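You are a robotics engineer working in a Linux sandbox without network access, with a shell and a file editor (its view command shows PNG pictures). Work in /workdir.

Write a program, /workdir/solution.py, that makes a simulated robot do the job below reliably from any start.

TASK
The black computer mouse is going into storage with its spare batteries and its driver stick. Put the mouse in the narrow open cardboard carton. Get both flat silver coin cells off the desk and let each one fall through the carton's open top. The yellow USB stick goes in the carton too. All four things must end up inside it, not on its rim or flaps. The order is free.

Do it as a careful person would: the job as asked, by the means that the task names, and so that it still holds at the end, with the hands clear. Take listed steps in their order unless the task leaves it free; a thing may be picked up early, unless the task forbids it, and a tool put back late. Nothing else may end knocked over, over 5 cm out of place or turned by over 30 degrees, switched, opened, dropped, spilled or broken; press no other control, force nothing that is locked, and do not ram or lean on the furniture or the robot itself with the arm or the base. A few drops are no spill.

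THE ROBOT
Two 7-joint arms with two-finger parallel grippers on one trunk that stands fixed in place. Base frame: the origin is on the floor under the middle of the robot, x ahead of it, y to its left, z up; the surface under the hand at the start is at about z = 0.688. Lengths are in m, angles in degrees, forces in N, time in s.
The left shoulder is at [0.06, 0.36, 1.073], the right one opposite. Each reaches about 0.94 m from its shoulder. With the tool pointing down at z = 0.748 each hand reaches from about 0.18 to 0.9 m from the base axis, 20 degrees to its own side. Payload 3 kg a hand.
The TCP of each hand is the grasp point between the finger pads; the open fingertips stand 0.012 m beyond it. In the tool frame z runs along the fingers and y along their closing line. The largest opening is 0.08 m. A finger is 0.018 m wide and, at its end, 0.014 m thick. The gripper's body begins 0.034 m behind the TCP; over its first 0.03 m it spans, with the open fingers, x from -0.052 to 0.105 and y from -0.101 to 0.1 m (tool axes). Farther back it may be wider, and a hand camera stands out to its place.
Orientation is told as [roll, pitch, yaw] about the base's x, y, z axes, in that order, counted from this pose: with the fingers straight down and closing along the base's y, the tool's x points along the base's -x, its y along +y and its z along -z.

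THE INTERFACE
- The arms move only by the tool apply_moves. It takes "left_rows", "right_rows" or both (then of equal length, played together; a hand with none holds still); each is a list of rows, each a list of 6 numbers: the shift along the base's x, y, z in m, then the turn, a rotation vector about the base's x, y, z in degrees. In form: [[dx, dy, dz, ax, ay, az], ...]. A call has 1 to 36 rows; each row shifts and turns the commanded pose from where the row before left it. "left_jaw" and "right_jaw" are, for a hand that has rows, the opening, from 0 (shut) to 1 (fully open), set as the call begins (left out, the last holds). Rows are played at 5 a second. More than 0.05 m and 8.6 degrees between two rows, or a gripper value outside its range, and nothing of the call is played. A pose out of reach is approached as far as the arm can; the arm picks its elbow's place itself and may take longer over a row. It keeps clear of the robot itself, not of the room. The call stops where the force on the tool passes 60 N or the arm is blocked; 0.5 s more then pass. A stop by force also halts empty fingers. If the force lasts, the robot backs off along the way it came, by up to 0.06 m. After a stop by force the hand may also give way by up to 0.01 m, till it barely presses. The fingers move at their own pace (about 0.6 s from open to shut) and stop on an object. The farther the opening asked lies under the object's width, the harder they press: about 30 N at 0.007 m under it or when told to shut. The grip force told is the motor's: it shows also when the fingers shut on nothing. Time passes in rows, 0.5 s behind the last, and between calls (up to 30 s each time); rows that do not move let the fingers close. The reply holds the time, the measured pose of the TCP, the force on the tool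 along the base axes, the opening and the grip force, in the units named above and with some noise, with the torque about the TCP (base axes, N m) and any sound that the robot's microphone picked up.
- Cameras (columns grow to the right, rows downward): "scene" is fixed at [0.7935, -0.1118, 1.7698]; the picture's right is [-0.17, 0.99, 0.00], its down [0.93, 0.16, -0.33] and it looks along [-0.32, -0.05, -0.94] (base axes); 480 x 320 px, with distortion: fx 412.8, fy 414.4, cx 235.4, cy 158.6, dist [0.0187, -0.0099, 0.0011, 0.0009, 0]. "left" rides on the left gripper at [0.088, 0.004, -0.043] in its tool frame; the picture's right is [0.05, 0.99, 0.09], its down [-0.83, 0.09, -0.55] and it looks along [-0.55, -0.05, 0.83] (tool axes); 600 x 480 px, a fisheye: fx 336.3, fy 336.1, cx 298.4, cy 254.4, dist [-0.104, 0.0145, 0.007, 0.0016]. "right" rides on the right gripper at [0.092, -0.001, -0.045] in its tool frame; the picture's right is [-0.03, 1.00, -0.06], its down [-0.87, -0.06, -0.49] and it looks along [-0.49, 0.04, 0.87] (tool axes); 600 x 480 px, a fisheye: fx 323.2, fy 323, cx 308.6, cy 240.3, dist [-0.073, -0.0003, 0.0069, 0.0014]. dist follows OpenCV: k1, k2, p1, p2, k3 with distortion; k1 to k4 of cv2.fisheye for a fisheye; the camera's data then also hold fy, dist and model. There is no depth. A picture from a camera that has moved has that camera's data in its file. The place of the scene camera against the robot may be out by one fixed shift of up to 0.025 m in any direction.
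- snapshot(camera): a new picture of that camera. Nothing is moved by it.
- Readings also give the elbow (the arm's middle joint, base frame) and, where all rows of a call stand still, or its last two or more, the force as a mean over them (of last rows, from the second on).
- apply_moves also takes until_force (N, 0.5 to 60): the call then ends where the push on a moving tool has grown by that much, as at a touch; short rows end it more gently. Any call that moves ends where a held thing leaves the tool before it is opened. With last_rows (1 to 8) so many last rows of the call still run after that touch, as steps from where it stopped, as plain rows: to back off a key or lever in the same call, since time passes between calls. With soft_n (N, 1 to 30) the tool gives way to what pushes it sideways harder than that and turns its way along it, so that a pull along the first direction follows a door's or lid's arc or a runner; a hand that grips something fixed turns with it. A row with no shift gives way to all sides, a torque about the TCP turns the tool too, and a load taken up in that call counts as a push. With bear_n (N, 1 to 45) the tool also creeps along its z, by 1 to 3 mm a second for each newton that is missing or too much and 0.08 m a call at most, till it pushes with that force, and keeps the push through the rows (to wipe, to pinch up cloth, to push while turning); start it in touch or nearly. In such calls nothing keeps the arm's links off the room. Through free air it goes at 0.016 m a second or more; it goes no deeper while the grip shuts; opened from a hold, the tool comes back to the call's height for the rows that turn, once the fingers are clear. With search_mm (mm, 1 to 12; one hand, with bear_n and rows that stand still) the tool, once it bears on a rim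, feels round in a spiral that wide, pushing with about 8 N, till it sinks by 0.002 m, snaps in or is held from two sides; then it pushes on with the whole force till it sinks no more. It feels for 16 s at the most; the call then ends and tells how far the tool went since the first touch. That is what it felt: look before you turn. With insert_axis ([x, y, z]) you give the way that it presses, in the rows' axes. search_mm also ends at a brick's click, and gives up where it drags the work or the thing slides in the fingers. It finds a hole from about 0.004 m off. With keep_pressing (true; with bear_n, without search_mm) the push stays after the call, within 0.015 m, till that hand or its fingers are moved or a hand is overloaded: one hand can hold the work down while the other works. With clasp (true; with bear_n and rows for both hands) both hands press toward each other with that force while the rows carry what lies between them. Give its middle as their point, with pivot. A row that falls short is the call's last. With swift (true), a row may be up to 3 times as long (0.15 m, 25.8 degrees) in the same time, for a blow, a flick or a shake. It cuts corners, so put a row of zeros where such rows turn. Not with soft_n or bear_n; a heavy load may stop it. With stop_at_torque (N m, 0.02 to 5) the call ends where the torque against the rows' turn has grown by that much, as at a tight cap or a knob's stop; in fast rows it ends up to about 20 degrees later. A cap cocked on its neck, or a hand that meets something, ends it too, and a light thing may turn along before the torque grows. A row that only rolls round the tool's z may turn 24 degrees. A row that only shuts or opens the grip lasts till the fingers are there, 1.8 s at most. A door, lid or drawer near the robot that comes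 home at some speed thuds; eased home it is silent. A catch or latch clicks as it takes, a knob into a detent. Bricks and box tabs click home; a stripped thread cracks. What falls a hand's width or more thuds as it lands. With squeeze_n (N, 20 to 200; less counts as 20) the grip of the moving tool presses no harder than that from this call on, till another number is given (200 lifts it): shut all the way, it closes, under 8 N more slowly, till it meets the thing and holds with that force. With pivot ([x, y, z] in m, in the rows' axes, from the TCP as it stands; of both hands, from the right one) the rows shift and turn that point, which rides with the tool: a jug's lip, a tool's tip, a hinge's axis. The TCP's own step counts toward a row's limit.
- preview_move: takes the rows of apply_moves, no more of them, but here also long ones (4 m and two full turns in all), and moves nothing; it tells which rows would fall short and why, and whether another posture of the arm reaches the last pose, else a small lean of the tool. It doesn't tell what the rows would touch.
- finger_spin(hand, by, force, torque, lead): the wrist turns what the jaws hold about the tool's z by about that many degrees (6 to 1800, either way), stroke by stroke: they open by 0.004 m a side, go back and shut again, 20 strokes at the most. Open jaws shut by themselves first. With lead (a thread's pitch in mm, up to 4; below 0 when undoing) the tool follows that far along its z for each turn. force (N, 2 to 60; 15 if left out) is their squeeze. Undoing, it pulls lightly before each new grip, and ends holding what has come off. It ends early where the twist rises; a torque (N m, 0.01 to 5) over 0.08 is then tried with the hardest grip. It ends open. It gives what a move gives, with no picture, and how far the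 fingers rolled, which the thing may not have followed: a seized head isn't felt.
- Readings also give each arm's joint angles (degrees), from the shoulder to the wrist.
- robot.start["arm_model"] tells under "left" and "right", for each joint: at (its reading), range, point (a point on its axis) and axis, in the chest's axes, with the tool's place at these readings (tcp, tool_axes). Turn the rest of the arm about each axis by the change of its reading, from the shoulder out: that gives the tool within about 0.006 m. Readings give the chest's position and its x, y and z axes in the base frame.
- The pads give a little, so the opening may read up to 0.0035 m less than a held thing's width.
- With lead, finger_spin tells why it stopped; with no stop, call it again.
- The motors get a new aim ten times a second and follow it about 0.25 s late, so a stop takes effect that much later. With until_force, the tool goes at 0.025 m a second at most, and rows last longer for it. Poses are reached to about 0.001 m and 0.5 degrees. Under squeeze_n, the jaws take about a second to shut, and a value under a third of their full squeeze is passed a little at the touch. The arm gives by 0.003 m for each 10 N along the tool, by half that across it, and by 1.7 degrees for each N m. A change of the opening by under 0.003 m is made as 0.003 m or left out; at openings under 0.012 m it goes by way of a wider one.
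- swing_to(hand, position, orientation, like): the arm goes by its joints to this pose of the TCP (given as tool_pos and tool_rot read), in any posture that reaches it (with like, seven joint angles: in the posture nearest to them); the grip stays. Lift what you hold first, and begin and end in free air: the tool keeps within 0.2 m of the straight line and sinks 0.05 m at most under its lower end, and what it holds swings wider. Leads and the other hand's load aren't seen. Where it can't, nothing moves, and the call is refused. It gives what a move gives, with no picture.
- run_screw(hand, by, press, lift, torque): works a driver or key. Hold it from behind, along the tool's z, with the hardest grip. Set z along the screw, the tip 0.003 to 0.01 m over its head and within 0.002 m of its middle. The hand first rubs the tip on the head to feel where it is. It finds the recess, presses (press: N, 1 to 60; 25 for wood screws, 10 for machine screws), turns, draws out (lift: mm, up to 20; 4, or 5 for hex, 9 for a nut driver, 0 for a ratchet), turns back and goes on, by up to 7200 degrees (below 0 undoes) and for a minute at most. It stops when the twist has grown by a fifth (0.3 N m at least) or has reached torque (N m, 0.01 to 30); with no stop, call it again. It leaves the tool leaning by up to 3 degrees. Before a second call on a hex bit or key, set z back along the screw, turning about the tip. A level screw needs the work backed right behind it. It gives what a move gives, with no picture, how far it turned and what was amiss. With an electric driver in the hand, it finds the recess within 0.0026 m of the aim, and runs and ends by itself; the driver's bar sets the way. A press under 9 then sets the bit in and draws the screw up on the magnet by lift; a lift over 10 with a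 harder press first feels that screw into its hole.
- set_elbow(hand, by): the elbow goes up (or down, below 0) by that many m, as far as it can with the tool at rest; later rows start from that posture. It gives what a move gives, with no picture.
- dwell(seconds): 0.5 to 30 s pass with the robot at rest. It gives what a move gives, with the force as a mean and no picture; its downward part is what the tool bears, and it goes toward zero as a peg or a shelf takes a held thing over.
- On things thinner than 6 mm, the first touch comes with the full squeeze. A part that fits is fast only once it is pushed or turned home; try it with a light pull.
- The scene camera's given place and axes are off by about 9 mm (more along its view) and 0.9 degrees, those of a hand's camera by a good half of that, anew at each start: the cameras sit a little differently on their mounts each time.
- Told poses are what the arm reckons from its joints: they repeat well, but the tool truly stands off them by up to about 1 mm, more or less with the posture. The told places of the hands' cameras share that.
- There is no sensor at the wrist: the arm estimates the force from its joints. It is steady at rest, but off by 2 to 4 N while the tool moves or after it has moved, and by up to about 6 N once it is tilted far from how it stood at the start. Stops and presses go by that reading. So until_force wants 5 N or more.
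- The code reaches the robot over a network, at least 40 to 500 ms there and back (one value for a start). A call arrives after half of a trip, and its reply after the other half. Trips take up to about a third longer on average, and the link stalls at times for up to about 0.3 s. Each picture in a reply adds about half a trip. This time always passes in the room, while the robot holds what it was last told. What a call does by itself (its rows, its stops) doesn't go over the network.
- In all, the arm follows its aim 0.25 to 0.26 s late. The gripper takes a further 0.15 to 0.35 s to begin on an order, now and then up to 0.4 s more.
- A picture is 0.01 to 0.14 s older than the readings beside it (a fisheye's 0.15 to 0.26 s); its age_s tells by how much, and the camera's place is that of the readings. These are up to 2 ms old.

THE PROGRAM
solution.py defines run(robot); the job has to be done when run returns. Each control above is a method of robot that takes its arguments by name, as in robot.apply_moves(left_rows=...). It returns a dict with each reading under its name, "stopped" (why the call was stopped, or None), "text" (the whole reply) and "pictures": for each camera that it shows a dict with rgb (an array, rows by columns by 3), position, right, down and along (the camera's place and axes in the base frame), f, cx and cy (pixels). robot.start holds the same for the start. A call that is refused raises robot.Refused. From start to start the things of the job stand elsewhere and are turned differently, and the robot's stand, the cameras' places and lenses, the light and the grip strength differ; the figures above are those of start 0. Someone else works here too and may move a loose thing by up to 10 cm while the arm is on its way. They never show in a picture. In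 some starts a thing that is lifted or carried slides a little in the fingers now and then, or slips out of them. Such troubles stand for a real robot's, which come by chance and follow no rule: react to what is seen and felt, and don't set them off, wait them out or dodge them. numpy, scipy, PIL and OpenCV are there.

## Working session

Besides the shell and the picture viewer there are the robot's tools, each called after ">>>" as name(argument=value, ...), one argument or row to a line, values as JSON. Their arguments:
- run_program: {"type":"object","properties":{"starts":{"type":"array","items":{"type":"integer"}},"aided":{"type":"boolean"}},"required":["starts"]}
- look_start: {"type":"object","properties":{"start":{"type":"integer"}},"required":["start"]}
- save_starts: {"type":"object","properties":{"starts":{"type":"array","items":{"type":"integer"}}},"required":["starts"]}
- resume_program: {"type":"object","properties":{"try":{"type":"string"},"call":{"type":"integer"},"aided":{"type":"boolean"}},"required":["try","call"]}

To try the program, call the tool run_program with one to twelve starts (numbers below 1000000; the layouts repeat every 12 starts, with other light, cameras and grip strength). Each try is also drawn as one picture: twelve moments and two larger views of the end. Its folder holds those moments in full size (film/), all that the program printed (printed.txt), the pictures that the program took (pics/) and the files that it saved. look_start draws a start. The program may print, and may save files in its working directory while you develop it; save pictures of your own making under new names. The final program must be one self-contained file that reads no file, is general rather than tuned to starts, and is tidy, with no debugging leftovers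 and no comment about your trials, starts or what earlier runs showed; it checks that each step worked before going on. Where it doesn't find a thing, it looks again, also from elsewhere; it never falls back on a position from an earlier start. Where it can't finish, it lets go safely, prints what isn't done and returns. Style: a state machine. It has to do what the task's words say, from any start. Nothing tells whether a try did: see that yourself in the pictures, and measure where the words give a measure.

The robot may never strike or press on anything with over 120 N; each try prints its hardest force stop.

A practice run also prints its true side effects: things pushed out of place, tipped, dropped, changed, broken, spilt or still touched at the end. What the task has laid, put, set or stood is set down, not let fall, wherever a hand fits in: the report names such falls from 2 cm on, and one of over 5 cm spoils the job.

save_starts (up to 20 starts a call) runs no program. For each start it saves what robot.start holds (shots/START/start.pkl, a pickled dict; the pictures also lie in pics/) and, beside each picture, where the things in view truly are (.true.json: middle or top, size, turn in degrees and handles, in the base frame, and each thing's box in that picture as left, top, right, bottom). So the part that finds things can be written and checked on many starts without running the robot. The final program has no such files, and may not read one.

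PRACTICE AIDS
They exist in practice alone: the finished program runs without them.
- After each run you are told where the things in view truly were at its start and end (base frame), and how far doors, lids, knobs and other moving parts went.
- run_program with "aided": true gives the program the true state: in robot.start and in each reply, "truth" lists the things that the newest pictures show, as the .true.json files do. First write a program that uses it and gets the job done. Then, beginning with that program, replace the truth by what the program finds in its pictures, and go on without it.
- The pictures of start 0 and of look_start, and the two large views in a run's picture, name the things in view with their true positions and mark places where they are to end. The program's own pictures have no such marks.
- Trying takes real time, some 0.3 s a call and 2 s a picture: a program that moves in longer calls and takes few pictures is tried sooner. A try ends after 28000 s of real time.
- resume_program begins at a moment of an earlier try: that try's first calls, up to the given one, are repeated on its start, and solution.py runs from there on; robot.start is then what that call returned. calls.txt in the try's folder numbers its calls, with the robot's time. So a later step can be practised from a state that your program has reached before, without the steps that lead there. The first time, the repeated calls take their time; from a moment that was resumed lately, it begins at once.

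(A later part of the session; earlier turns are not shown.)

```bash
cd /workdir && cat dev/src/50_job.py
```

```text
# ---------------------------------------------------------------- the job

class State(Enum):
    SURVEY = auto()         # calibrate the cameras, find the desk and the carton
    SEARCH = auto()         # look anew for things that are missing
    CHOOSE = auto()         # decide what comes next
    INSPECT = auto()        # take a close look at it
    PICK = auto()
    HAND_OVER = auto()      # regrip the mouse by its nose, so that it goes in tail first
    RELEASE = auto()
    VERIFY = auto()         # see whether it has ended up inside
    RECOVER = auto()
    SET_DOWN = auto()       # put down what cannot be packed as it is held
    FINISH = auto()
    END = auto()


class Job:
    """The state machine. Each state is a method that gives the next state or raises Setback."""

    WANTED = Counter({Stick: 1, Cell: 2, Mouse: 1})
    PATIENCE = 12           # setbacks with one thing before it is given up
    TRIES = 4               # setbacks at one place or with one hold before something else is tried

    def __init__(self, robot):
        self.place = Workplace(robot)
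        self.leads = []
        self.missed = []                    # things as they lay when picking them up failed
        self.searched = False               # whether the desk has been searched since the last thing left a hand
        self.thing = self.hand = None       # what is being dealt with, and by which hand
        self.handed_over = self.carton_in_doubt = False
        self.tries_with_hold = 0
        self.let_in = Counter()             # things that have left the fingers over the carton's mouth
        self.packed = Counter()             # things that are known to be inside
        self.setbacks = Counter()
        self.visits = Counter()

    def run(self):
        state = State.SURVEY
        while state is not State.END:
            self.visits[state] += 1
            try:
                state = getattr(self, f"do_{state.name.lower()}")()
            except Setback as setback:
                print(f"{state.name.lower()}: {setback}")
                state = self.after_setback(state, setback)
        for kind, count in (self.WANTED - self.packed).items():
            print(f"Not done: {count} {kind.NAME} is not in the carton.")

    def after_setback(self, state, setback):
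        self.setbacks[type(self.thing)] += 1
        if state is State.FINISH or sum(self.setbacks.values()) > 6 * self.PATIENCE:
            return State.END
        if state is State.SURVEY:
            return State.SURVEY if self.visits[state] < 3 else State.FINISH
        self.carton_in_doubt |= isinstance(setback, CartonMoved) or (state is State.RELEASE and not self.hand.lost)
        if state in (State.INSPECT, State.PICK) and not (self.hand.load or self.hand.lost):
            self.missed.append(self.thing)
            self.leads.append(Lead(self.thing, 0.8))
        return State.RECOVER

    def given_up(self, kind):
        return self.setbacks[kind] >= self.PATIENCE * self.WANTED[kind]

    def kinds_due(self):
        """What is to be packed next. The mouse goes in last, since it would hide the rest."""
        missing = [kind for kind in self.WANTED - self.packed if not self.given_up(kind)]
        return [kind for kind in missing if kind is not Mouse] or missing

    def collect_leads(self, views):
        self.leads = [lead for kind, count in (self.WANTED - self.packed).items()
                      for lead in self.place.find(kind, views, *kind.SEARCH_AREA, kind.FROM_AFAR)[:count + 1]]

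    def forget_leads(self, place):
        self.leads = [lead for lead in self.leads if gap(lead.thing.pose.p, place) > 0.012]

    def misses(self, thing):
        return sum(type(other) is type(thing) and gap(other.pose.p, thing.pose.p) < 0.012 for other in self.missed)

    def note_let_in(self, kind):
        self.let_in[kind] += 1
        self.searched = False

    # ---- the states

    def do_survey(self):
        retries = self.visits[State.SURVEY] - 1
        self.place.measure(self.place.take_overview(0.025 * retries * level(130 * retries)))
        self.collect_leads(self.place.survey.views)
        return State.CHOOSE

    def do_search(self):
        self.setbacks.update(3 * self.kinds_due())
        angle = 40 * self.visits[State.SEARCH]
        self.collect_leads(self.place.take_overview(0.03 * level(angle)) + self.place.look_round_carton(angle))
        self.searched = True
        return State.CHOOSE

    def do_choose(self):
        self.thing = None
        if not self.kinds_due():
            return State.FINISH
        leads = [lead for lead in self.leads
                 if type(lead.thing) in self.kinds_due() and self.misses(lead.thing) < self.TRIES]
        if leads:
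            lead = max(leads, key=lambda lead: lead.score - 0.1 * self.misses(lead.thing))
            self.leads.remove(lead)
            self.thing = lead.thing
            return State.INSPECT
        # what went in at the mouth and is nowhere outside lies hidden in the carton
        outside = Counter(type(lead.thing) for lead in self.leads)
        hidden = (self.let_in & (self.WANTED - outside)) - self.packed
        if self.searched and hidden:
            self.packed += hidden
            return State.CHOOSE
        return State.SEARCH

    def do_inspect(self):
        place, guess = self.place, self.thing
        spot = guess.pose.at_height(place.desk).p
        if isinstance(guess, Mouse):
            self.hand = place.other(place.packing_hand)
            offsets = np.array([(-0.1, -0.14, 0.42), (0.04, 0.02, 0.48), (-0.08, 0.17, 0.5), (-0.24, 0.07, 0.48),
                                (-0.1, 0.03, 0.46)]) * [1, self.hand.side, 1]
        else:
            self.hand = place.hand_for((spot + place.carton.pose.p) / 2)
            away = heading(place.carton.outward(spot))
            offsets = [0.08 * level(away + swing) + (place.cruise_height - place.desk + 0.07) * Z for swing in (-55, 55)]
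        views = place.look_round(self.hand, spot, offsets)
        seen = [lead for kind in self.kinds_due()
                for lead in place.find(kind, views, spot, 0.2, kind.FROM_CLOSE)[:self.WANTED[kind]]]
        for lead in seen:
            self.forget_leads(lead.thing.pose.p)
        self.leads += seen
        there = [thing for thing, _ in seen if type(thing) is type(guess) and gap(thing.pose.p, spot) < 0.06]
        if not there:
            return State.CHOOSE
        self.thing = min(there, key=lambda thing: gap(thing.pose.p, spot))
        self.forget_leads(self.thing.pose.p)
        if isinstance(guess, Mouse):
            place.map_round_mouse(self.thing, views)
            place.clear_place(guess)
            place.clear_place(self.thing)
        return State.PICK

    def do_pick(self):
        place, hand, thing = self.place, self.hand, self.thing
        is_mouse = isinstance(thing, Mouse)
        options = button_options(thing, place.desk + 0.4) if is_mouse else pinch_options(thing, place.cruise_height)
        others = [other for other, _ in self.leads if not isinstance(other, Mouse)]
        # to get at a thing that lies right against the carton, the hand may ease the carton aside a little
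        rooms = [place.room(hand, *others, give=-give * place.carton.outward(thing.pose.p)) for give in (0, 0.007, 0.014)]
        route = place.plan(hand, options, f"to the {thing.NAME}", rooms)
        above, middle, near, goal = route.poses
        place.travel(hand, route)
        place.check_carton(place.look(hand), place.look(place.other(hand)))
        hand.way_back = [above]
        hand.reach(middle, 0.12, route.opening)
        place.check_carton(place.look(place.other(hand)))
        seen = self.sight(thing, 0.006)
        shift = (seen.pose.p - thing.pose.p) * [0.7, 0.7, 0]
        thing, near, goal = thing.carried(Pose(shift)), near.shifted(shift), goal.shifted(shift)
        hand.way_back += [middle, near]
        hand.reach(near, 0.06)
        self.sight(thing, 0.005)
        if is_mouse:
            hand.reach(goal, 0.02, until_force=6)
        else:
            hand.reach(goal.shifted(0.007 * Z), 0.02, until_force=6)
            hand.play(np.tile([0, 0, -0.001, 0, 0, 0], (14, 1)), until_force=5)
        hand.grip(thing, 20 if isinstance(thing, Cell) else 40)
        hand.origin, self.handed_over, self.tries_with_hold = thing.pose.p, False, 0
        hand.back_out()
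        return State.HAND_OVER if is_mouse else State.RELEASE

    def sight(self, thing, tolerance):
        seen = thing.sighted(self.place.look(self.hand))
        if seen is None or gap(seen.pose.p, thing.pose.p) > tolerance:
            raise Setback(f"the {thing.NAME} is no longer where it was")
        return seen

    def do_hand_over(self):
        place, giver = self.place, self.hand
        taker = place.other(giver)
        place.park(taker)
        for x, y, yaw in itertools.product((0.5, 0.44), (0.08, 0.0), (90, 110)):
            meeting = Pose([x, taker.side * y, place.cruise_height + 0.05], turn(Z, taker.side * yaw) @ turn(Y, -45))
            grip = meeting @ nose_grip(giver)
            offer = best_route(giver.arm, [Route(0, [meeting @ giver.load.pose.inverse()])], place.room(giver), giver.boxes)
            fetch = best_route(taker.arm, [Route(0, [grip @ Pose(-0.08 * Z), grip], MAX_OPENING)], place.room(taker), taker.boxes)
            if offer.cost + fetch.cost < 60:
                break
        else:
            raise Setback("the hands find no place to meet")
        place.travel(giver, offer)
        place.travel(taker, fetch)
        taker.way_back = [taker.pose]
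        taker.reach(grip @ Pose(-0.05 * Z), 0.04, MAX_OPENING)
        mouse = place.refit_load(giver, place.look(taker), place.look(giver))
        grip = mouse.pose @ nose_grip(giver)
        taker.reach(grip @ Pose(-0.03 * Z), 0.06)
        taker.reach(grip, 0.025, until_force=6)
        taker.grip(mouse, 40)
        taker.way_back, taker.origin = [], meeting.p
        self.hand, self.handed_over, self.tries_with_hold = taker, True, 0
        giver.way_back = [giver.pose @ Pose(-0.15 * Z), giver.pose @ Pose(-0.05 * Z)]
        giver.let_go(MAX_OPENING)
        giver.back_out()
        place.refit_load(taker, place.look(taker), place.look(giver))
        return State.RELEASE

    def do_release(self):
        place, hand = self.place, self.hand
        watcher = place.other(hand)
        place.park(watcher)
        route = place.plan(hand, release_options(place.carton, hand), "into the carton")
        above, goal = route.poses
        place.travel(hand, route)
        view = place.look(hand)
        place.check_carton(view, place.look(watcher))
        if isinstance(hand.load, Mouse):
            planned = hand.load.carried(hand.pose)
            if np.abs(place.refit_load(hand, view).points - planned.points)[:, :2].max() > 0.005:
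                raise Setback("the mouse has shifted in the fingers")
        hand.way_back = [above]
        hand.reach(goal, 0.025, until_force=6)
        place.check_carton(place.look(watcher))
        hand.let_go(route.opening)
        self.note_let_in(type(self.thing))
        hand.back_out()
        return State.VERIFY

    def do_verify(self):
        self.packed |= self.place.look_into_carton() & self.let_in
        return State.CHOOSE

    def do_recover(self):
        place = self.place
        for hand in place.hands:
            hand.back_out()
        if self.carton_in_doubt:
            self.carton_in_doubt = False
            place.locate_carton()
        if self.thing is None:
            return State.CHOOSE
        kind, hand = type(self.thing), self.hand
        if hand.lost:
            self.thing, hand.lost = hand.lost, None
            if not place.carton.covers(self.thing.pose.p, 0.06):
                return State.INSPECT
            self.note_let_in(kind)
            self.leads.append(Lead(self.thing, 0.5))
            return State.VERIFY
        if not hand.load:
            return State.CHOOSE
        self.tries_with_hold += 1
        if self.tries_with_hold >= self.TRIES or self.given_up(kind):
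            return State.SET_DOWN
        return State.HAND_OVER if kind is Mouse and not self.handed_over else State.RELEASE

    def do_set_down(self):
        place, hand = self.place, self.hand
        place.park(place.other(hand))
        route = place.plan(hand, set_down_options(hand, place.desk, place.cruise_height), "down to the desk")
        above, goal = route.poses
        place.travel(hand, route)
        hand.way_back = [above]
        hand.move(goal.shifted(-0.006 * Z), 0.02, until_force=5)
        self.thing = hand.load.carried(hand.pose)
        hand.let_go(route.opening)
        return State.RECOVER

    def do_finish(self):
        for hand in self.place.hands:
            self.place.park(hand)
        return State.END


def run(robot):
    Job(robot).run()
```

```bash
cd /workdir && cat dev/src/45_place.py dev/src/40_hand.py
```

```text
# ---------------------------------------------------------------- the workplace

Lead = namedtuple("Lead", "thing score")


class CartonMoved(Setback):
    """The carton has to be found anew."""


class Workplace:
    """What is known of the desk and of what stands on it, and the means to get about and to look there."""

    # places of the TCP for an overview (x, outward y, outward yaw, pitch); the last is where a hand waits
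    STATIONS = ((0.5, 0.44, -35, 12), (0.55, 0.22, 0, 22), (0.53, 0.04, 35, 4), (0.42, 0.4, 10, 0))

    def __init__(self, robot):
        self.robot = robot
        readings = dict(robot.start)
        self.hands = [Hand(name, robot, readings) for name in HANDS]
        self.overview_height = float(np.mean([hand.pose.p[2] for hand in self.hands]))
        self.desk = self.overview_height - 0.45         # a first guess, till it is measured
        self.carton = None
        self.floor_shade = 0.0                          # how light the carton's floor was at the last look
        self.clutter = self.tall_clutter = self.monitor = np.zeros((0, 3))
        self.survey = Survey()
        for hand in self.hands:
            self.survey.add(hand.view(robot.start), self.desk)

    # ---- getting about

    def other(self, hand):
        return self.hands[1 - self.hands.index(hand)]

    def hand_for(self, place):
        return min(self.hands, key=lambda hand: gap(hand.arm.shoulder, place + 0.15 * Y))

    @property
    def packing_hand(self):
        return self.hand_for(self.carton.pose.p)

    @property
    def cruise_height(self):
        return self.carton.top + 0.05

    def room(self, hand, *things, give=(0, 0, 0)):
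        """A hand's obstacles, with these things among them and with the carton shifted by as much as it may give."""
        fixed = [self.carton.surface(0.004) + give, self.monitor] if self.carton else []
        return Room(self.desk, np.vstack(fixed + [thing.points for thing in (self.other(hand), *things)]),
                    np.vstack([self.clutter, self.tall_clutter]))

    def plan(self, hand, options, where, rooms=None):
        """The best of the routes in the first of the rooms that has a free one."""
        options = list(options)
        for room in rooms or [self.room(hand)]:
            route = best_route(hand.arm, options, room, hand.boxes)
            if route.poses:
                return route
        raise Setback(f"the {hand.name} hand finds no free way {where}")

    def best_way(self, hand, posture):
        """The chain of postures to that one which keeps clearest of the room, and its cost."""
        room, rated = self.room(hand), []
        for way in hand.arm.ways(hand.posture, posture):
            fine = np.linspace(way[:-1], way[1:], 12)[1:].reshape(-1, 7)
            cost = room.hand_cost(hand.arm.poses(fine), hand.boxes()) + 0.6 * room.arm_costs(hand.arm, fine).max()
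            rated.append((way, cost + 10 * len(rated)))
        return min(rated, key=lambda pair: pair[1])

    def go_to_station(self, hand, x, y, yaw, pitch, shift=(0, 0, 0)):
        pose = Pose([x, hand.side * y, self.overview_height], downward(hand.side * yaw, pitch)).shifted(shift)
        if np.linalg.norm(hand.pose.step_to(pose) * [1, 1, 1, 0.001, 0.001, 0.001]) > 0.01:
            hand.swing_along(self.best_way(hand, hand.arm.solve([pose], [0])[0][0])[0], pose)

    def park(self, hand):
        """Takes a hand out of the other's way, to where it has the carton in sight."""
        x, y, yaw, pitch = self.STATIONS[-1]
        if self.carton:
            yaw, pitch = hand.side * heading(self.carton.pose.p - [x - 0.1, hand.side * y, 0]), -15
        self.go_to_station(hand, x, y, yaw, pitch)

    def travel(self, hand, route):
        """Goes to the start of a route, by way of the waiting place if the direct way is not free."""
        way, cost = self.best_way(hand, route.posture)
        if cost > 70:
            self.park(hand)
            way, cost = self.best_way(hand, route.posture)
        if cost > 100:
            raise Setback(f"the way of the {hand.name} hand is not free")
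        hand.swing_along(way, route.poses[0])

    # ---- looking

    def look(self, hand):
        hand.call("dwell", seconds=0.5)
        return self.survey.correct(hand.view(self.robot.snapshot(camera=hand.name)))

    def look_round(self, hand, target, offsets):
        """Pictures of the target from these offsets, as far as the camera gets there or near."""
        self.park(self.other(hand))
        views = []
        for offset in offsets:
            route = best_route(hand.arm, viewing_options(hand, target + offset, target), self.room(hand), hand.boxes)
            if route.poses:
                self.travel(hand, route)
                views.append(self.past_hands(self.look(hand)))
        return views

    def past_hands(self, view):
        """The view without the other hand and without what the hands hold."""
        for hand in self.hands:
            if hand.load:
                view = view.without(hand.pose.out(hand.load.points))
            if hand.name != view.hand and view.sees(hand.pose.p):
                view = view.without(hand.pose.out(np.vstack([box_corners(*box) for box in hand.boxes()])))
        return view

    def take_overview(self, shift):
        views = []
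        for hand in self.hands:
            self.park(hand)
        for hand, station in itertools.product(self.hands, self.STATIONS):
            self.go_to_station(hand, *station, shift)
            views.append(self.look(hand))
        return views

    def look_round_carton(self, first):
        ring = [0.13 * level(first + angle) + 0.38 * Z for angle in (0, 90, 180, 270)]
        return self.look_round(self.packing_hand, self.carton.pose.p, ring)

    # ---- making sense of the pictures

    def measure(self, views):
        """Calibrates the cameras, then finds the desk, the carton and whatever else stands about."""
        for view in views:
            self.survey.add(view, self.desk)
        self.survey.adjust()
        views, cloud = self.survey.views, self.survey.cloud
        if desk_height(cloud) is None:
            raise Setback("the desk is not to be seen")
        self.desk = desk_height(cloud)
        for view in views:
            self.hands[HANDS.index(view.hand)].lens = view.tool.inverse() @ view.pose
        for side in (1, -1):
            centre = np.array([0.7, 0.25 * side, self.desk])
            carton, support = find_carton(sorted(views, key=lambda v: gap(v.pose.p, centre))[:5], self.desk, centre, 0.4)
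            if support > 0.7:
                break
        else:
            raise Setback("the carton is not to be seen")
        clutter = np.vstack([raised_points([view for view in views if view.pose.p[1] * side > -0.1],
                                           [0.65, 0.39 * side], 0.4, self.desk) for side in (1, -1)])
        self.carton, self.clutter = carton, clutter[~carton.covers(clutter, 0.025)]
        self.monitor = monitor_points(views, self.desk, carton.scale)

    def find(self, kind, views, centre, half, least):
        """Leads to things of a kind that lie on the bare desk outside the carton, the best first."""
        views = [view.without(self.carton.points) for view in views]
        leads = []
        for thing, score in kind.find(views, centre, half, self.desk, self.carton.scale) if views else []:
            raised = (np.linalg.norm((self.clutter - thing.pose.p)[:, :2], axis=1) < 0.02).sum() > 3
            if score > least and not self.carton.covers(thing.pose.p) and (kind is Mouse or not raised):
                leads.append(Lead(thing, score))
        return sorted(leads, key=lambda lead: -lead.score)

    def map_round_mouse(self, mouse, views):
        """Adds the tall things near the mouse to the obstacles, and takes the mouse itself from them."""
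        hull = dark_hull(views + [v for v in self.survey.views if v.hand == views[0].hand], mouse.pose.p, self.desk)
        self.tall_clutter = hull[np.linalg.norm(hull - mouse.pose.p, axis=1) > 0.11]

    def clear_place(self, mouse):
        self.clutter = self.clutter[(np.abs(mouse.own(self.clutter)[:, :2]) > (0.07, 0.048)).any(1)]

    def check_carton(self, *views):
        """Makes sure that the carton's outline fits the pictures clearly better in its known place than beside it."""
        beside = [Carton(self.carton.pose @ Pose(0.012 * level(way)), self.carton.scale) for way in range(45, 360, 90)]
        gains = [edge_support(self.carton, [view], 1.5) - edge_support(other, [view], 1.5)
                 for view in map(self.past_hands, views) if view.sees(self.carton.points).mean() > 0.5
                 for other in beside]
        log("   carton support", np.round(np.reshape(gains, (-1, 4)).mean(1), 2))
        if gains and np.mean(gains) < 0.125:
            raise CartonMoved("the carton is no longer where it was")

    def locate_carton(self):
        """Looks at the carton from close by, and for it if it has been moved."""
        hand, views = self.packing_hand, []
        toward = heading(hand.arm.shoulder - self.carton.pose.p)
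        for swing in (-50, 50, 0):
            offset = 0.2 * level(toward + swing) + (0.37 if hand.load else 0.3) * Z
            views += self.look_round(hand, self.carton.place(0.09 * Z), [offset])
            carton = refine_carton(self.carton, views, scale_sigma=0.003)
            if len(views) >= 2 and edge_support(carton, views) > 0.72:
                break
        else:
            carton, support = find_carton(views, self.desk, self.carton.pose.p, 0.2, [self.carton.scale])
            if support < 0.65:
                raise Setback("the carton is not to be seen")
        log("   carton located", round(edge_support(carton, views), 2), self.carton.pose.step_to(carton.pose))
        self.carton = carton

    def look_into_carton(self):
        """Counts what is to be seen on the carton's floor. The mouse shows by darkening it."""
        above = (self.cruise_height + 0.07 - self.desk) * Z - 0.005 * self.carton.pose.R[:, 1]
        contents = Counter()
        for view in self.look_round(self.packing_hand, self.carton.pose.p, [above]):
            carton = refine_carton(self.carton, [view], (20, 12, 6, 4, 3, 2), 0.001)
            floor = carton.place(plane_grid((0, 0), 1, 0.05, 0.003) * [0.062, 0.028, 1])
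            colours = cv2.blur(view.colours(floor)[0] / view.white, (5, 3)) + 0.004
            warmth, shade = np.log(colours[..., 0] / colours[..., 2]), colours.mean(2)
            cells = Cell.find_rims([view], carton.pose.p, 0.09, self.desk + 0.003, carton.scale)
            contents[Cell] = sum(1 for cell, score in cells if score > 0.66 and carton.covers(cell.pose.p))
            contents[Stick] = int(np.mean(warmth > np.median(warmth) + 0.5) > 0.025)
            contents[Mouse] = int(np.mean(shade < 0.7 * self.floor_shade) > 0.4 and edge_support(carton, [view]) > 0.5)
            log("   inside", contents[Cell], np.round([np.mean(warmth > np.median(warmth) + 0.5), np.mean(shade < 0.7 * self.floor_shade), edge_support(carton, [view])], 3))
            self.floor_shade = shade
        return contents

    def refit_load(self, holder, *views):
        """Corrects the mouse's place in the fingers by what the views show, and gives it as it is in the room."""
        held, fits = holder.load.carried(holder.pose), []
        for x, z, tilt in itertools.product((0, -0.008), (0, -0.008), (0, -0.2, 0.2)):
            fit = fit_shape(Mouse(held.pose.nudged([x, 0, z, 0, tilt, 0]), held.scale), views,
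                            [0.004, 0.001, 0.004, 0.02, 0.1, 0.02, 0.002], (14, 9, 5, 3))
            fits.append((fit, edge_support(fit, views)))
            if fits[-1][1] > 0.72:
                break
        mouse, support = max(fits, key=lambda pair: pair[1])
        if support > 0.55:
            holder.load = mouse.carried(holder.pose.inverse())
        log("   refit", mouse.place([0, 0, .0185]), round(np.degrees(np.arccos(mouse.pose.R[2, 2]))), np.round(mouse.pose.into(holder.pose.p) * 1e3), round(support, 2), len(fits))
        return holder.load.carried(holder.pose)


# ---------------------------------------------------------------- moving the hands

class Setback(Exception):
    """A step did not work out as planned."""


def rows_between(start, end, speed):
    """Rows for a straight move that starts and ends softly."""
    step = start.step_to(end)
    size = max(np.linalg.norm(step[:3]) / (speed / 5), np.linalg.norm(step[3:]) / min(8, 3 + 30 * speed), 0.1)
    count = int(np.ceil(size + 2 * min(1, size)))
    pace = np.minimum(np.minimum(np.arange(count) + 1, count - np.arange(count)), 3)
    return np.outer(pace / pace.sum(), step)


class Hand:
    """One arm with its gripper. Both hands share the dict of latest readings."""

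    def __init__(self, name, robot, readings):
        self.name, self.robot, self.readings = name, robot, readings
        chest = Pose(readings["chest position"], np.transpose(readings["chest axes"]))
        self.arm = Kinematics(readings["arm_model"][name], chest)
        self.side = float(np.sign(self.arm.shoulder[1]))
        self.lens = self.pose.inverse() @ self.view(readings).pose
        self.load = None            # the held thing, placed in the tool frame
        self.origin = None          # the free place on the desk that it came from
        self.lost = None            # a thing that has slipped out, where it left the fingers
        self.way_back = []          # poses that lead back to free air, the nearest last

    def reading(self, key):
        return np.array(self.readings[f"{self.name}_{key}"], float)

    @property
    def pose(self):
        lean = Rotation.from_euler("xyz", self.reading("tool_rot"), degrees=True)
        return Pose(self.reading("tool_pos"), lean.as_matrix() @ TOOL_DOWN)

    @property
    def width(self):
        return float(self.reading("width"))

    @property
    def posture(self):
        return self.reading("joint angles")

    def view(self, reply):
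        return View(self.name, reply["pictures"][self.name], self.pose, self.width)

    def boxes(self, opening=None):
        """The bare hand at that opening; without one, the hand as it is now, with its load."""
        boxes = hand_boxes(self.width if opening is None else opening, self.lens.p)
        if opening is None and self.load:
            return np.vstack([boxes, [(self.load.points.min(0), self.load.points.max(0))]])
        return boxes

    @property
    def points(self):
        """Points on the arm, the hand and its load."""
        centres, radii = self.arm.links(self.posture[None])
        balls = centres[0] + radii[:, None] * unit(list(itertools.product((-1, 0, 1), repeat=3)))[:, None]
        return np.vstack([balls.reshape(-1, 3)] + [self.pose.out(box_edges(*box)) for box in self.boxes()])

    def call(self, control, **arguments):
        """Runs one of the robot's controls and gives the reason why it stopped, if it did."""
        try:
            self.readings.update(getattr(self.robot, control)(**arguments))
        except self.robot.Refused as refusal:
            return f"refused: {refusal}"
        self.check_grip()
        return self.readings["stopped"]

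    def check_grip(self):
        if not self.load:
            return
        gone = "left the tool" in (self.readings["stopped"] or "")
        if gone or self.width < 0.6 * self.load.GRIP_RANGE[0] * self.load.scale:
            self.lost, self.load = self.load.carried(self.pose), None
            raise Setback(f"the {self.lost.NAME} slipped out of the fingers")

    def check_arrival(self, target, stopped, tolerance=0.004):
        step = self.pose.step_to(target)
        if np.linalg.norm(step[:3]) > tolerance or np.linalg.norm(step[3:]) > 750 * tolerance:
            raise Setback(f"the {self.name} hand fell short of its aim ({stopped or 'out of reach'})")

    def play(self, rows, opening=None, **options):
        if opening is not None:
            options[f"{self.name}_jaw"] = float(np.clip(opening / MAX_OPENING, 0, 1))
        for first in range(0, len(rows), 36):
            options[f"{self.name}_rows"] = np.asarray(rows[first:first + 36]).tolist()
            stopped = self.call("apply_moves", **options)
            if stopped:
                return stopped
        return None

    def move(self, target, speed=0.2, opening=None, **options):
        return self.play(np.vstack([rows_between(self.pose, target, speed), np.zeros(6)]), opening, **options)

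    def reach(self, target, speed, opening=None, **options):
        self.check_arrival(target, self.move(target, speed, opening, **options))

    def swing_along(self, postures, target):
        """Swings through a chain of postures to the target; a piece that is refused is done in rows."""
        for posture, pose in zip(postures[1:], self.arm.poses(postures)[1:-1] + [target]):
            lean = Rotation.from_matrix(pose.R @ TOOL_DOWN).as_euler("xyz", degrees=True)
            stopped = self.call("swing_to", hand=self.name, position=pose.p.tolist(), orientation=lean.tolist(),
                                like=posture.tolist())
            if stopped and stopped.startswith("refused"):
                stopped = self.move(pose)
            self.check_arrival(pose, stopped, 0.004 if pose is target else 0.03)

    def back_out(self):
        """Returns to free air along the way that it came."""
        path = [self.pose] + [pose for pose in reversed(self.way_back) if pose.p[2] > self.pose.p[2] + 0.002]
        if path[1:]:
            self.play(np.vstack([rows_between(a, b, np.clip(1.5 * np.linalg.norm(b.p - a.p), 0.04, 0.15))
                                 for a, b in zip(path, path[1:])]))
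        self.way_back = []

    def set_opening(self, opening, **options):
        self.play(np.zeros((6, 6)), opening, **options)

    def grip(self, thing, squeeze):
        """Shuts on a thing and checks the hold by the opening."""
        opening = self.width
        self.set_opening(0, squeeze_n=squeeze)
        if not thing.GRIP_RANGE[0] < self.width / thing.scale < thing.GRIP_RANGE[1]:
            self.set_opening(opening)
            raise Setback(f"the {self.name} hand missed the {thing.NAME}")
        self.load = thing.carried(self.pose.inverse())

    def let_go(self, opening):
        self.load = None
        self.set_opening(opening)
```

```bash
cd /workdir && cat dev/src/00_head.py dev/src/05_body.py dev/src/30_room.py
```

```text
"""Packs the mouse, both coin cells and the USB stick into the open carton."""
import copy
import itertools
from collections import Counter, namedtuple
from enum import Enum, auto

import cv2
import numpy as np
from scipy import ndimage, sparse
from scipy.optimize import least_squares, minimize
from scipy.sparse.csgraph import connected_components
from scipy.spatial import ConvexHull, cKDTree
from scipy.spatial.transform import Rotation

HANDS = ("left", "right")
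X, Y, Z = np.eye(3)
TOOL_DOWN = np.diag([-1.0, 1.0, -1.0])


# ---------------------------------------------------------------- geometry

def unit(v):
    v = np.asarray(v, float)
    return v / (np.linalg.norm(v, axis=-1, keepdims=True) + 1e-12)


def turn(axis, degrees):
    return Rotation.from_rotvec(unit(axis) * degrees, degrees=True).as_matrix()


def heading(v):
    return float(np.degrees(np.arctan2(v[1], v[0])))


def level(degrees):
    """The level unit vector with this heading."""
    return np.array([np.cos(np.radians(degrees)), np.sin(np.radians(degrees)), 0.0])


def wrap(degrees, period=360.0):
    return (degrees + period / 2) % period - period / 2


def gap(a, b):
    """Distance between two places, seen from above."""
    return float(np.hypot(a[0] - b[0], a[1] - b[1]))


class Pose:
    """A rigid frame: the columns of R are its axes, p is its origin."""

    def __init__(self, p=(0, 0, 0), R=None):
        self.p = np.array(p, float)
        self.R = np.eye(3) if R is None else np.array(R, float)

    def __matmul__(self, other):
        return Pose(self.p + self.R @ other.p, self.R @ other.R)

    def inverse(self):
        return Pose(-self.p @ self.R, self.R.T)

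    def out(self, points):
        return np.asarray(points, float) @ self.R.T + self.p

    def into(self, points):
        return (np.asarray(points, float) - self.p) @ self.R

    def shifted(self, d):
        return Pose(self.p + d, self.R)

    def at_height(self, z):
        return Pose([self.p[0], self.p[1], z], self.R)

    def nudged(self, step):
        """Moved by a shift and a rotation vector (radians), both in its own axes."""
        return self @ Pose(step[:3], Rotation.from_rotvec(step[3:6]).as_matrix())

    def step_to(self, other):
        """Shift and rotation vector (degrees) in base axes that lead to the other pose."""
        return np.r_[other.p - self.p, Rotation.from_matrix(other.R @ self.R.T).as_rotvec(degrees=True)]

    def stepped(self, step):
        return Pose(self.p + step[:3], Rotation.from_rotvec(step[3:], degrees=True).as_matrix() @ self.R)


# ---------------------------------------------------------------- the robot's shape

MAX_OPENING = 0.08
TIP = 0.0124            # fingertips beyond the TCP
PAD_HALF = 0.009        # half the width of a finger
FINGER_BOXES = 6
VISIBLE_BOXES = 7       # fingers and palm: the boxes that the hand's own camera can see


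def hand_boxes(opening, lens):
    """The hand as boxes (low corner, high corner) in the tool frame, with its camera's lens at that place."""
    inner = opening / 2
    boxes = []
    for half_x, y0, y1, z0, z1 in ((PAD_HALF, 0.0, 0.015, -0.007, TIP), (0.0105, 0.002, 0.021, -0.016, -0.007),
                                   (0.0105, 0.006, 0.0265, -0.036, -0.016)):
        boxes.append(([-half_x, inner + y0, z0], [half_x, inner + y1, z1]))
        boxes.append(([-half_x, -inner - y1, z0], [half_x, -inner - y0, z1]))
    boxes += [([-0.022, -0.102, -0.09], [0.022, 0.102, -0.034]),       # palm
              ([-0.034, -0.104, -0.145], [0.034, 0.104, -0.09]),       # back of the hand
              ([-0.053, -0.019, -0.087], [-0.022, 0.019, -0.043]),     # block opposite the camera
              ([0.022, -0.014, -0.1], [0.062, 0.014, -0.074]),         # the camera's bracket and its housing
              ([0.062, -0.014, -0.09], [0.09, 0.014, -0.06]),
              (lens + [-0.016, -0.02, -0.035], lens + [0.003, 0.02, 0.0]),
              (lens + [0.003, -0.02, -0.035], lens + [0.025, 0.02, -0.013])]
    return np.array(boxes)


def box_corners(low, high):
    return np.array(list(itertools.product(*zip(low, high))))


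def box_edges(low, high):
    """Points along the four edges of a box that run in x."""
    corners = box_corners(low, high)
    return np.linspace(corners[:4], corners[4:], 9).reshape(-1, 3)


def box_faces(low, high):
    """The outlines of a box's six faces, finely enough divided for a fisheye."""
    corners = box_corners(low, high)
    t = np.linspace(0, 1, 12, endpoint=False)[None, :, None]
    for face in ((0, 1, 3, 2), (4, 5, 7, 6), (0, 1, 5, 4), (2, 3, 7, 6), (0, 2, 6, 4), (1, 3, 7, 5)):
        a = corners[list(face)]
        yield (a[:, None] * (1 - t) + np.roll(a, -1, 0)[:, None] * t).reshape(-1, 3)


class Kinematics:
    """The model of one arm. Postures are rows of seven joint angles in degrees."""

    SEED = np.array([0.0, 25.0, 0.0, 100.0, 0.0, 60.0, 0.0])

    def __init__(self, model, chest):
        self.at, self.range = np.array(model["at"], float), np.array(model["range"], float)
        self.points, self.axes = chest.out(model["point"]), unit(model["axis"]) @ chest.R.T
        self.tool = chest @ Pose(model["tcp"], Rotation.from_matrix(np.transpose(model["tool_axes"])).as_matrix())
        self.shoulder = self.points[0]

    def chain(self, postures):
        """For each posture: the joints' places and axes, and the tool's place and axes."""
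        R, shift = np.tile(np.eye(3), (len(postures), 1, 1)), np.zeros((len(postures), 3))
        points, axes = [], []
        for point, axis, change in zip(self.points, self.axes, (postures - self.at).T):
            points.append(R @ point + shift)
            axes.append(R @ axis)
            R = R @ Rotation.from_rotvec(np.outer(change, axis), degrees=True).as_matrix()
            shift = points[-1] - R @ point
        return np.stack(points, 1), np.stack(axes, 1), R @ self.tool.p + shift, R @ self.tool.R

    def poses(self, postures):
        return [Pose(p, R) for p, R in zip(*self.chain(postures)[2:])]

    def solve(self, poses, swivels):
        """Postures that reach the poses with the elbow's axis tilted by the swivels (degrees).

        Also gives by how many degrees each keeps off the joint limits; below zero it fails."""
        p, R = np.array([pose.p for pose in poses]), np.array([pose.R for pose in poses])
        q = np.tile(self.SEED, (len(p), 1))
        q[:, 0] = np.degrees(np.arctan2(*(p - self.shoulder).T[1::-1])) * np.sign(self.axes[0, 2])
        _, axes, _, now = self.chain(q)
        q[:, 6] = (Rotation.from_matrix(R @ now.transpose(0, 2, 1)).as_rotvec(degrees=True) * axes[:, 6]).sum(1)
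        for _ in range(22):
            points, axes, tcp, now = self.chain(q)
            error = np.c_[3 * (p - tcp), Rotation.from_matrix(R @ now.transpose(0, 2, 1)).as_rotvec(),
                          np.sin(np.radians(swivels)) - axes[:, 3, 2]]
            tilt = np.cross(axes, axes[:, 3:4])[..., 2:] * (np.arange(7) < 3)[:, None]
            J = np.concatenate([3 * np.cross(axes, tcp[:, None] - points), axes, tilt], 2)
            step = np.linalg.solve(J @ J.transpose(0, 2, 1) + 1e-3 * np.eye(7), J @ error[..., None])[..., 0]
            q += np.degrees(step) / np.maximum(1, np.abs(step).max(1, keepdims=True) / 0.4)
            q[:, :6] = np.clip(q[:, :6], *self.range[:6].T)
        middle = self.range[6].mean()
        q[:, 6] = middle + wrap(q[:, 6] - middle)
        room = np.minimum(q - self.range[:, 0], self.range[:, 1] - q).min(1)
        return q, np.where(np.abs(error[:, :6]).max(1) < 0.002, room, -1.0)

    def ways(self, start, end):
        """Chains of postures from one to another: with the tool on a line, twisting either way, and by joints."""
        _, axes, p, R = self.chain(np.array([start, end]))
        swivels = np.degrees(np.arcsin(axes[:, 3, 2]))
        hinge = np.cross(*R[:, :, 2])
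        tilt = np.degrees(np.arctan2(np.linalg.norm(hinge), np.dot(*R[:, :, 2])))
        least = heading(R[1, :, 0] @ turn(hinge, tilt) @ R[0])
        for twist in (least, least - np.copysign(360, least)):
            count = 2 + int(max(np.linalg.norm(p[1] - p[0]) / 0.3, tilt / 45, abs(twist) / 60, np.ptp(swivels) / 30))
            poses = [Pose(p[0] + share * (p[1] - p[0]), turn(hinge, share * tilt) @ R[0] @ turn(Z, share * twist))
                     for share in np.linspace(0, 1, count)]
            postures, spare = self.solve(poses, np.linspace(*swivels, count))
            postures[[0, -1]] = start, end
            if spare[1:-1].min(initial=1) > 0 and np.abs(np.diff(postures[:, 3:], axis=0)).max() < 100:
                yield postures
        yield np.linspace(start, end, 2 + int(np.abs(end - start).max() / 60))

    def links(self, postures):
        """The arm from the elbow to the flange as balls: their centres for each posture, and their radii."""
        points, axes, tcp, R = self.chain(postures)
        elbow, wrist, back = points[:, 3], points[:, 4], -R[:, :, 2]
        forearm = axes[:, 4] * np.sign(self.axes[4] @ (self.points[4] - self.points[3]))
        side = -axes[:, 5]
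        centres, radii = [], []
        for a, b, radius, count in ((tcp + 0.14 * back, tcp + 0.235 * back, 0.048, 4),
                                    (wrist, wrist + 0.085 * side, 0.052, 3),
                                    (wrist + 0.1 * side, wrist - 0.17 * forearm + 0.075 * side, 0.037, 6),
                                    (wrist - 0.2 * forearm, wrist - 0.33 * forearm, 0.066, 4),
                                    (elbow - 0.05 * axes[:, 3], elbow + 0.05 * axes[:, 3], 0.07, 2)):
            centres += list(np.linspace(a, b, count))
            radii += [radius] * count
        return np.stack(centres, 1), np.array(radii)


# ---------------------------------------------------------------- obstacles

def raised_points(views, centre, half, desk):
    """Plane-sweep stereo: the tops of low things, where at least three views agree on an edge."""
    cell, coarse, window = 0.002, 8, (7, 7)
    greys = [np.dstack([np.sqrt(cv2.GaussianBlur(v.rgb.mean(2, dtype=np.float32), (0, 0), 0.8) + 10), v.valid])
             for v in views]
    heights, layers = np.arange(-0.012, 0.075, 0.004), []
    for height in heights:
        grid = plane_grid(centre, half, cell * coarse, desk + height)
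        total = squares = count = 0
        for view, grey in zip(views, greys):
            uv = cv2.resize(view.project(grid).astype(np.float32), None, fx=coarse, fy=coarse)
            value, seen = cv2.split(cv2.remap(grey, uv, None, cv2.INTER_LINEAR))
            seen = (cv2.blur(seen, window) > 0.99).astype(np.float32)
            value -= cv2.blur(value, window)
            value *= seen / np.sqrt(cv2.blur(value ** 2, window) + 0.2 ** 2)
            total, squares, count = total + value, squares + value ** 2, count + seen
        layers.append((cv2.blur(total ** 2 - squares, window) / np.maximum(count * (count - 1), 7))[::3, ::3])
    best = np.argmax(layers, 0)
    sure = (np.max(layers, 0) > 0.6) & (heights[best] > 0.014) & (best < len(heights) - 1)
    rows, cols = np.nonzero(ndimage.binary_opening(sure, np.ones((2, 2))))
    corner = grid[0, 0, :2] - (coarse - 1) / 2 * cell
    return np.c_[corner + 3 * cell * np.c_[rows, cols], desk + heights[best[rows, cols]]]


def dark_hull(views, centre, desk):
    """Space carving: the skin of the tall black things round a place, which no view can see through."""
    cell = 0.006
    space = np.array([plane_grid(centre, 0.22, cell, z) for z in desk + np.arange(0.075, 0.31, cell)])
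    dark, sightings = np.ones(space.shape[:3], bool), 0
    for view in views:
        uv = view.project(space)
        seen = bilinear(view.valid, uv) > 0.99
        shade = cv2.medianBlur((view.rgb / view.white).max(2), 3)
        dark &= ~seen | (bilinear(shade, uv) < 0.3)
        sightings = sightings + seen
    solid = ndimage.binary_opening(dark & (sightings >= 4), np.ones((3, 3, 3)))
    return space[solid & ~ndimage.binary_erosion(solid)]


def monitor_points(views, desk, scale):
    """Points all over the monitor, which is found as an upright rectangle that is brighter than its surroundings."""
    middle, half = 0.238 * scale * Z, np.array([0, 0.266, 0.152]) * scale
    border = np.array([(0, *pair) for pair in itertools.product(np.linspace(-1, 1, 5), repeat=2) if 1 in np.abs(pair)])
    probes = np.array([middle + border * (half + margin) for margin in (-0.018, 0.018)])
    places, yaws = plane_grid((0.9, -0.4), 0.4, 0.016, desk)[10:-10].reshape(-1, 3), range(-27, 28, 3)
    points = places[:, None, None, None] + np.array([probes @ turn(Z, yaw).T for yaw in yaws])
    score = 0
    for view in views:
        glow = cv2.blur(view.rgb.min(2) / np.float32(255), (5, 5)) ** 2
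        values = bilinear(np.dstack([glow, view.valid]), view.project(points))
        score = score - (np.diff(values[..., 0], axis=2)[:, :, 0] * values[..., 1].min(2)).sum(2)
    place, yaw = np.unravel_index(score.argmax(), score.shape)
    sheet = np.array(list(itertools.product((0, 1), np.linspace(-1, 1, 40), np.linspace(-1, 1, 25))))
    return Pose(places[place], turn(Z, yaws[yaw])).out(middle + sheet * (half + 0.02))


def between(poses, spacing):
    """The poses along the straight pieces of a path, from its end back to its start."""
    yield poses[-1]
    for a, b in zip(poses[::-1], poses[-2::-1]):
        step = a.step_to(b)
        count = 1 + int((np.linalg.norm(step[:3]) + 0.002 * np.linalg.norm(step[3:])) / spacing)
        yield from (a.stepped(step * (k + 1) / count) for k in range(count))


def box_distances(pose, boxes, points, reach=0.02):
    """Each point's distance from the nearest of the boxes that ride on a pose, up to the reach."""
    local = pose.into(points)
    near = ((local > boxes[:, 0].min(0) - reach) & (local < boxes[:, 1].max(0) + reach)).all(1)
    outside = np.maximum(np.maximum(boxes[:, 0] - local[near, None], local[near, None] - boxes[:, 1]), 0)
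    distances = np.full(len(points), reach)
    distances[near] = np.minimum(np.sqrt((outside ** 2).sum(2).min(1)), reach)
    return distances


class Room:
    """What the robot keeps clear of: the desk, exactly known shapes and roughly seen points.

    Its costs grow as the clearance shrinks, and are infinite at a collision."""

    def __init__(self, desk, exact, rough):
        self.desk, self.exact, self.rough = desk, exact, rough
        self.tree = cKDTree(np.vstack([exact, rough]))

    def hand_cost(self, poses, boxes):
        corners = np.vstack([box_corners(*box) for box in boxes[FINGER_BOXES:]])
        exact, rough, lowest = 0.02, np.full(len(self.rough), 0.02), 0.02
        for pose in poses:
            lowest = min(lowest, pose.out(corners)[:, 2].min() - self.desk)
            exact = min(exact, box_distances(pose, boxes, self.exact).min(initial=1))
            if min(lowest, exact) < 0.002:
                return np.inf
            rough = np.minimum(rough, box_distances(pose, boxes, self.rough))
        if (rough == 0).sum() > 60:
            return np.inf
        return (80 * (1 - exact / 0.02) ** 3 + 40 * (1 - lowest / 0.02) ** 3
                + 10 * np.sqrt(((1 - rough / 0.02) ** 3).sum()))

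    def arm_costs(self, arm, postures):
        centres, radii = arm.links(postures)
        clear = np.minimum(self.tree.query(centres, distance_upper_bound=0.12)[0], centres[..., 2] - self.desk - 0.02)
        clear = (clear - radii).min(1)
        return np.where(clear < -0.01, np.inf, 100 * np.maximum(1 - clear / 0.045, 0) ** 2)


# ---------------------------------------------------------------- planning

Route = namedtuple("Route", "cost poses opening posture", defaults=(None, None, None))
SWIVELS = (0, -25, 25, -45, 45, -60, 60)


def best_route(arm, options, room, boxes):
    """The cheapest of the routes that the arm can follow without a collision, with its first posture.

    boxes gives the hand's shape for an opening."""
    options = sorted(options, key=lambda option: option.cost)
    best = Route(np.inf)
    for first in range(0, len(options), 40):
        batch = [option for option in options[first:first + 40] if option.cost < best.cost]
        if not batch:
            break
        ends = [option.poses[k] for option in batch for _ in SWIVELS for k in (0, -1)]
        postures, slack = arm.solve(ends, np.tile(np.repeat(SWIVELS, 2), len(batch)))
        for option, q, spare in zip(batch, postures.reshape(len(batch), -1, 2, 7),
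                                    slack.reshape(len(batch), -1, 2).min(2)):
            usable = (spare > 3) & (np.abs(q[:, 0, 3:] - q[:, 1, 3:]).max(1) < 80)
            if not usable.any() or option.cost >= best.cost:
                continue
            way = np.linspace(q[:, 0], q[:, 1], 7)
            costs = (np.where(usable, option.cost, np.inf) + 0.3 * np.abs(SWIVELS) + 2 * np.maximum(15 - spare, 0)
                     + room.arm_costs(arm, way.reshape(-1, 7)).reshape(7, -1).max(0))
            if costs.min() < best.cost:
                total = costs.min() + room.hand_cost(between(option.poses, 0.015), boxes(option.opening))
                if total < best.cost:
                    best = option._replace(cost=total, posture=q[costs.argmin(), 0])
    return best


def downward(yaw, pitch=0.0, roll=0.0):
    """Tool axes with the fingers down. The camera stands opposite the yaw; a pitch above zero raises it."""
    return turn(Z, yaw) @ turn(X, roll) @ turn(Y, pitch) @ TOOL_DOWN


def viewing_options(hand, eye, target):
    """Poses in which the camera faces the target from the eye's place or from nearer the shoulder.

    The hand had best stay over the target or the near edge of the desk: beyond are a monitor and a wall shelf."""
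    for yaw, pitch, back in itertools.product(range(-180, 180, 30), (-25, -10, 5, 20), (0, 0.05, 0.1, 0.16)):
        R, place = downward(yaw, pitch), eye + back * unit(hand.arm.shoulder + 0.2 * Z - eye)
        pose = Pose(place - R @ hand.lens.p, R)
        askew = np.degrees(np.arccos(unit(target - place) @ R @ hand.lens.R @ unit([0, -0.15, 1])))
        astray = max(min(gap(pose.p, target) - 0.04, pose.p[0] - 0.55), 0)
        if askew < 28:
            yield Route(askew + 0.15 * abs(yaw) + 1000 * back + 800 * astray, [pose])


def pinch_options(thing, cruise):
    """Routes down to a flat thing; leaning fingers meet it with their lowest corner."""
    narrow = thing.WIDTH * thing.scale + 0.014
    if isinstance(thing, Cell):
        grips = [(yaw, 0, narrow) for yaw in np.arange(-180, 180, 7.5)]
    else:
        along = heading(thing.pose.R[:, 0])
        grips = [(along + yaw, roll, narrow) for yaw in (0, 180) for roll in (0, 5, -5)]
        grips += [(along + yaw, 0, MAX_OPENING) for yaw in (90, -90)]
    for (yaw, roll, opening), pitch in itertools.product(grips, (0, 8, -8, 15, -15, 22, -21, -25, -28, -31, 30, -34, 38)):
        R = downward(yaw, pitch, roll)
        corner = np.array([-np.clip(pitch / 20, -1, 1) * (PAD_HALF - 0.002), 0, TIP])
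        drop = np.abs(R[2]) @ [PAD_HALF, opening / 2 + 0.008, TIP]
        goal = Pose(thing.pose.p - R @ corner, R).at_height(thing.pose.p[2] + drop)
        near, middle = goal @ Pose(-0.03 * Z), goal @ Pose(-0.09 * Z)
        cost = abs(pitch) + 4 * abs(roll) + 0.03 * abs(wrap(yaw)) + 1000 * (opening - narrow)
        yield Route(cost, [middle.at_height(cruise), middle, near, goal], opening)


def button_options(mouse, cruise):
    """Routes down to a grip across the mouse, at the rear end of its buttons."""
    grip = [Mouse.BUTTONS[0] * mouse.scale + 0.002, 0, 0.012 * mouse.scale + TIP]
    inward = unit([-0.2, -np.sign(mouse.pose.p[1]), 0])
    for yaw, pitch, roll, aside in itertools.product((0, 180), (0, 8, -8, 16), (0, 3, -3), (0, 0.06)):
        goal = mouse.pose @ Pose(grip, downward(yaw, pitch, roll))
        near, middle = goal.shifted(0.035 * Z), goal.shifted(0.09 * Z + aside * inward)
        cost = abs(pitch) + 5 * abs(roll) + 50 * aside + yaw
        yield Route(cost, [middle.at_height(cruise), middle, near, goal], MAX_OPENING)


def nose_grip(giver):
    """The second hand's grip on the held mouse, in its frame: from the nose, just short of the first hand's fingers."""
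    mouse = giver.load
    pads = mouse.pose.into(box_corners(*giver.boxes()[0]))
    return Pose([pads[:, 0].max() + 0.0035 + TIP, 0, 0.019 * mouse.scale], downward(180, -90))


def lowest_clear_pose(pose, up, boxes, points, margin):
    """The pose to which the hand can come down along a line without nearing the points."""
    local, way = pose.into(points)[:, None], np.where(np.abs(up @ pose.R) < 1e-6, 1e-6, up @ pose.R)
    a, b = (local - boxes[:, 0] + margin) / way, (local - boxes[:, 1] - margin) / way
    first, last = np.minimum(a, b).max(2), np.maximum(a, b).min(2)
    return pose.shifted(up * last[first < last].max(initial=0))


def release_options(carton, hand):
    """Routes that lower the hand's load into the carton as deep as the hand fits.

    A long load that leans goes in slantwise, along a line through the middle of the mouth."""
    opening = min(hand.width + 0.009, MAX_OPENING)
    load, boxes = hand.load.points, hand.boxes(opening)
    rim = np.linspace(CARTON_EDGES[:, 0], CARTON_EDGES[:, 1], 3).reshape(-1, 3)
    rim = carton.place(np.unique(rim[rim[:, 2] > Carton.RIM - 0.001], axis=0))
    mouth = np.array([Carton.FLAP[0], Carton.TUCK[1], Carton.FLAP[2]]) * carton.scale - 0.001
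    for yaw, forward, along in itertools.product(range(0, 360, 15), (-8, 0, 8, 16, 28), range(-40, 41, 8)):
        R = turn(Y, along) @ turn(X, forward) @ downward(yaw)
        spread = load @ R.T
        heights = spread[:, 2]
        slant = np.array([np.tan(np.radians(0.55 * along)) * (np.ptp(heights) > 0.07), 0, 1])
        shadow = spread - spread[:, 2:] * slant
        play = (mouth - np.ptp(shadow, axis=0) / 2)[:2].min()
        if play < 0.002:
            continue
        in_mouth = Pose(mouth[2] * Z - (shadow.min(0) + shadow.max(0)) / 2, R)
        on_floor = carton.pose @ in_mouth.shifted((0.015 - heights.min() - mouth[2]) * slant)
        up = carton.pose.R @ slant
        goal = lowest_clear_pose(on_floor, up, boxes, rim, 0.007)
        above = goal.shifted(up * max(carton.top + 0.02 - heights.min() - goal.p[2], 0.03))
        fall, behind_lid = goal.p[2] + heights.mean() - carton.pose.p[2], max(R[1, 0], 0)
        cost = 1000 * fall + 200 * max(1 - play / 0.016, 0) ** 2 + np.hypot(forward, along) + 30 * behind_lid
        yield Route(cost, [above, goal], opening)


def set_down_options(hand, desk, cruise):
    """Routes that put the hand's load on the desk, as near as can be to where it was picked up."""
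    opening, load = min(hand.width + 0.009, MAX_OPENING), hand.load.points
    for place in plane_grid(hand.origin, 0.08, 0.04, desk).reshape(-1, 3):
        for yaw, pitch in itertools.product(range(-90, 91, 45), range(-30, 46, 15)):
            heights = load @ downward(yaw, pitch)[2]
            goal = Pose(place - heights.min() * Z, downward(yaw, pitch))
            cost = 3000 * np.ptp(heights) + 300 * gap(place, hand.origin) + 0.1 * abs(yaw)
            yield Route(cost, [goal.at_height(cruise - heights.min()), goal], opening)
```

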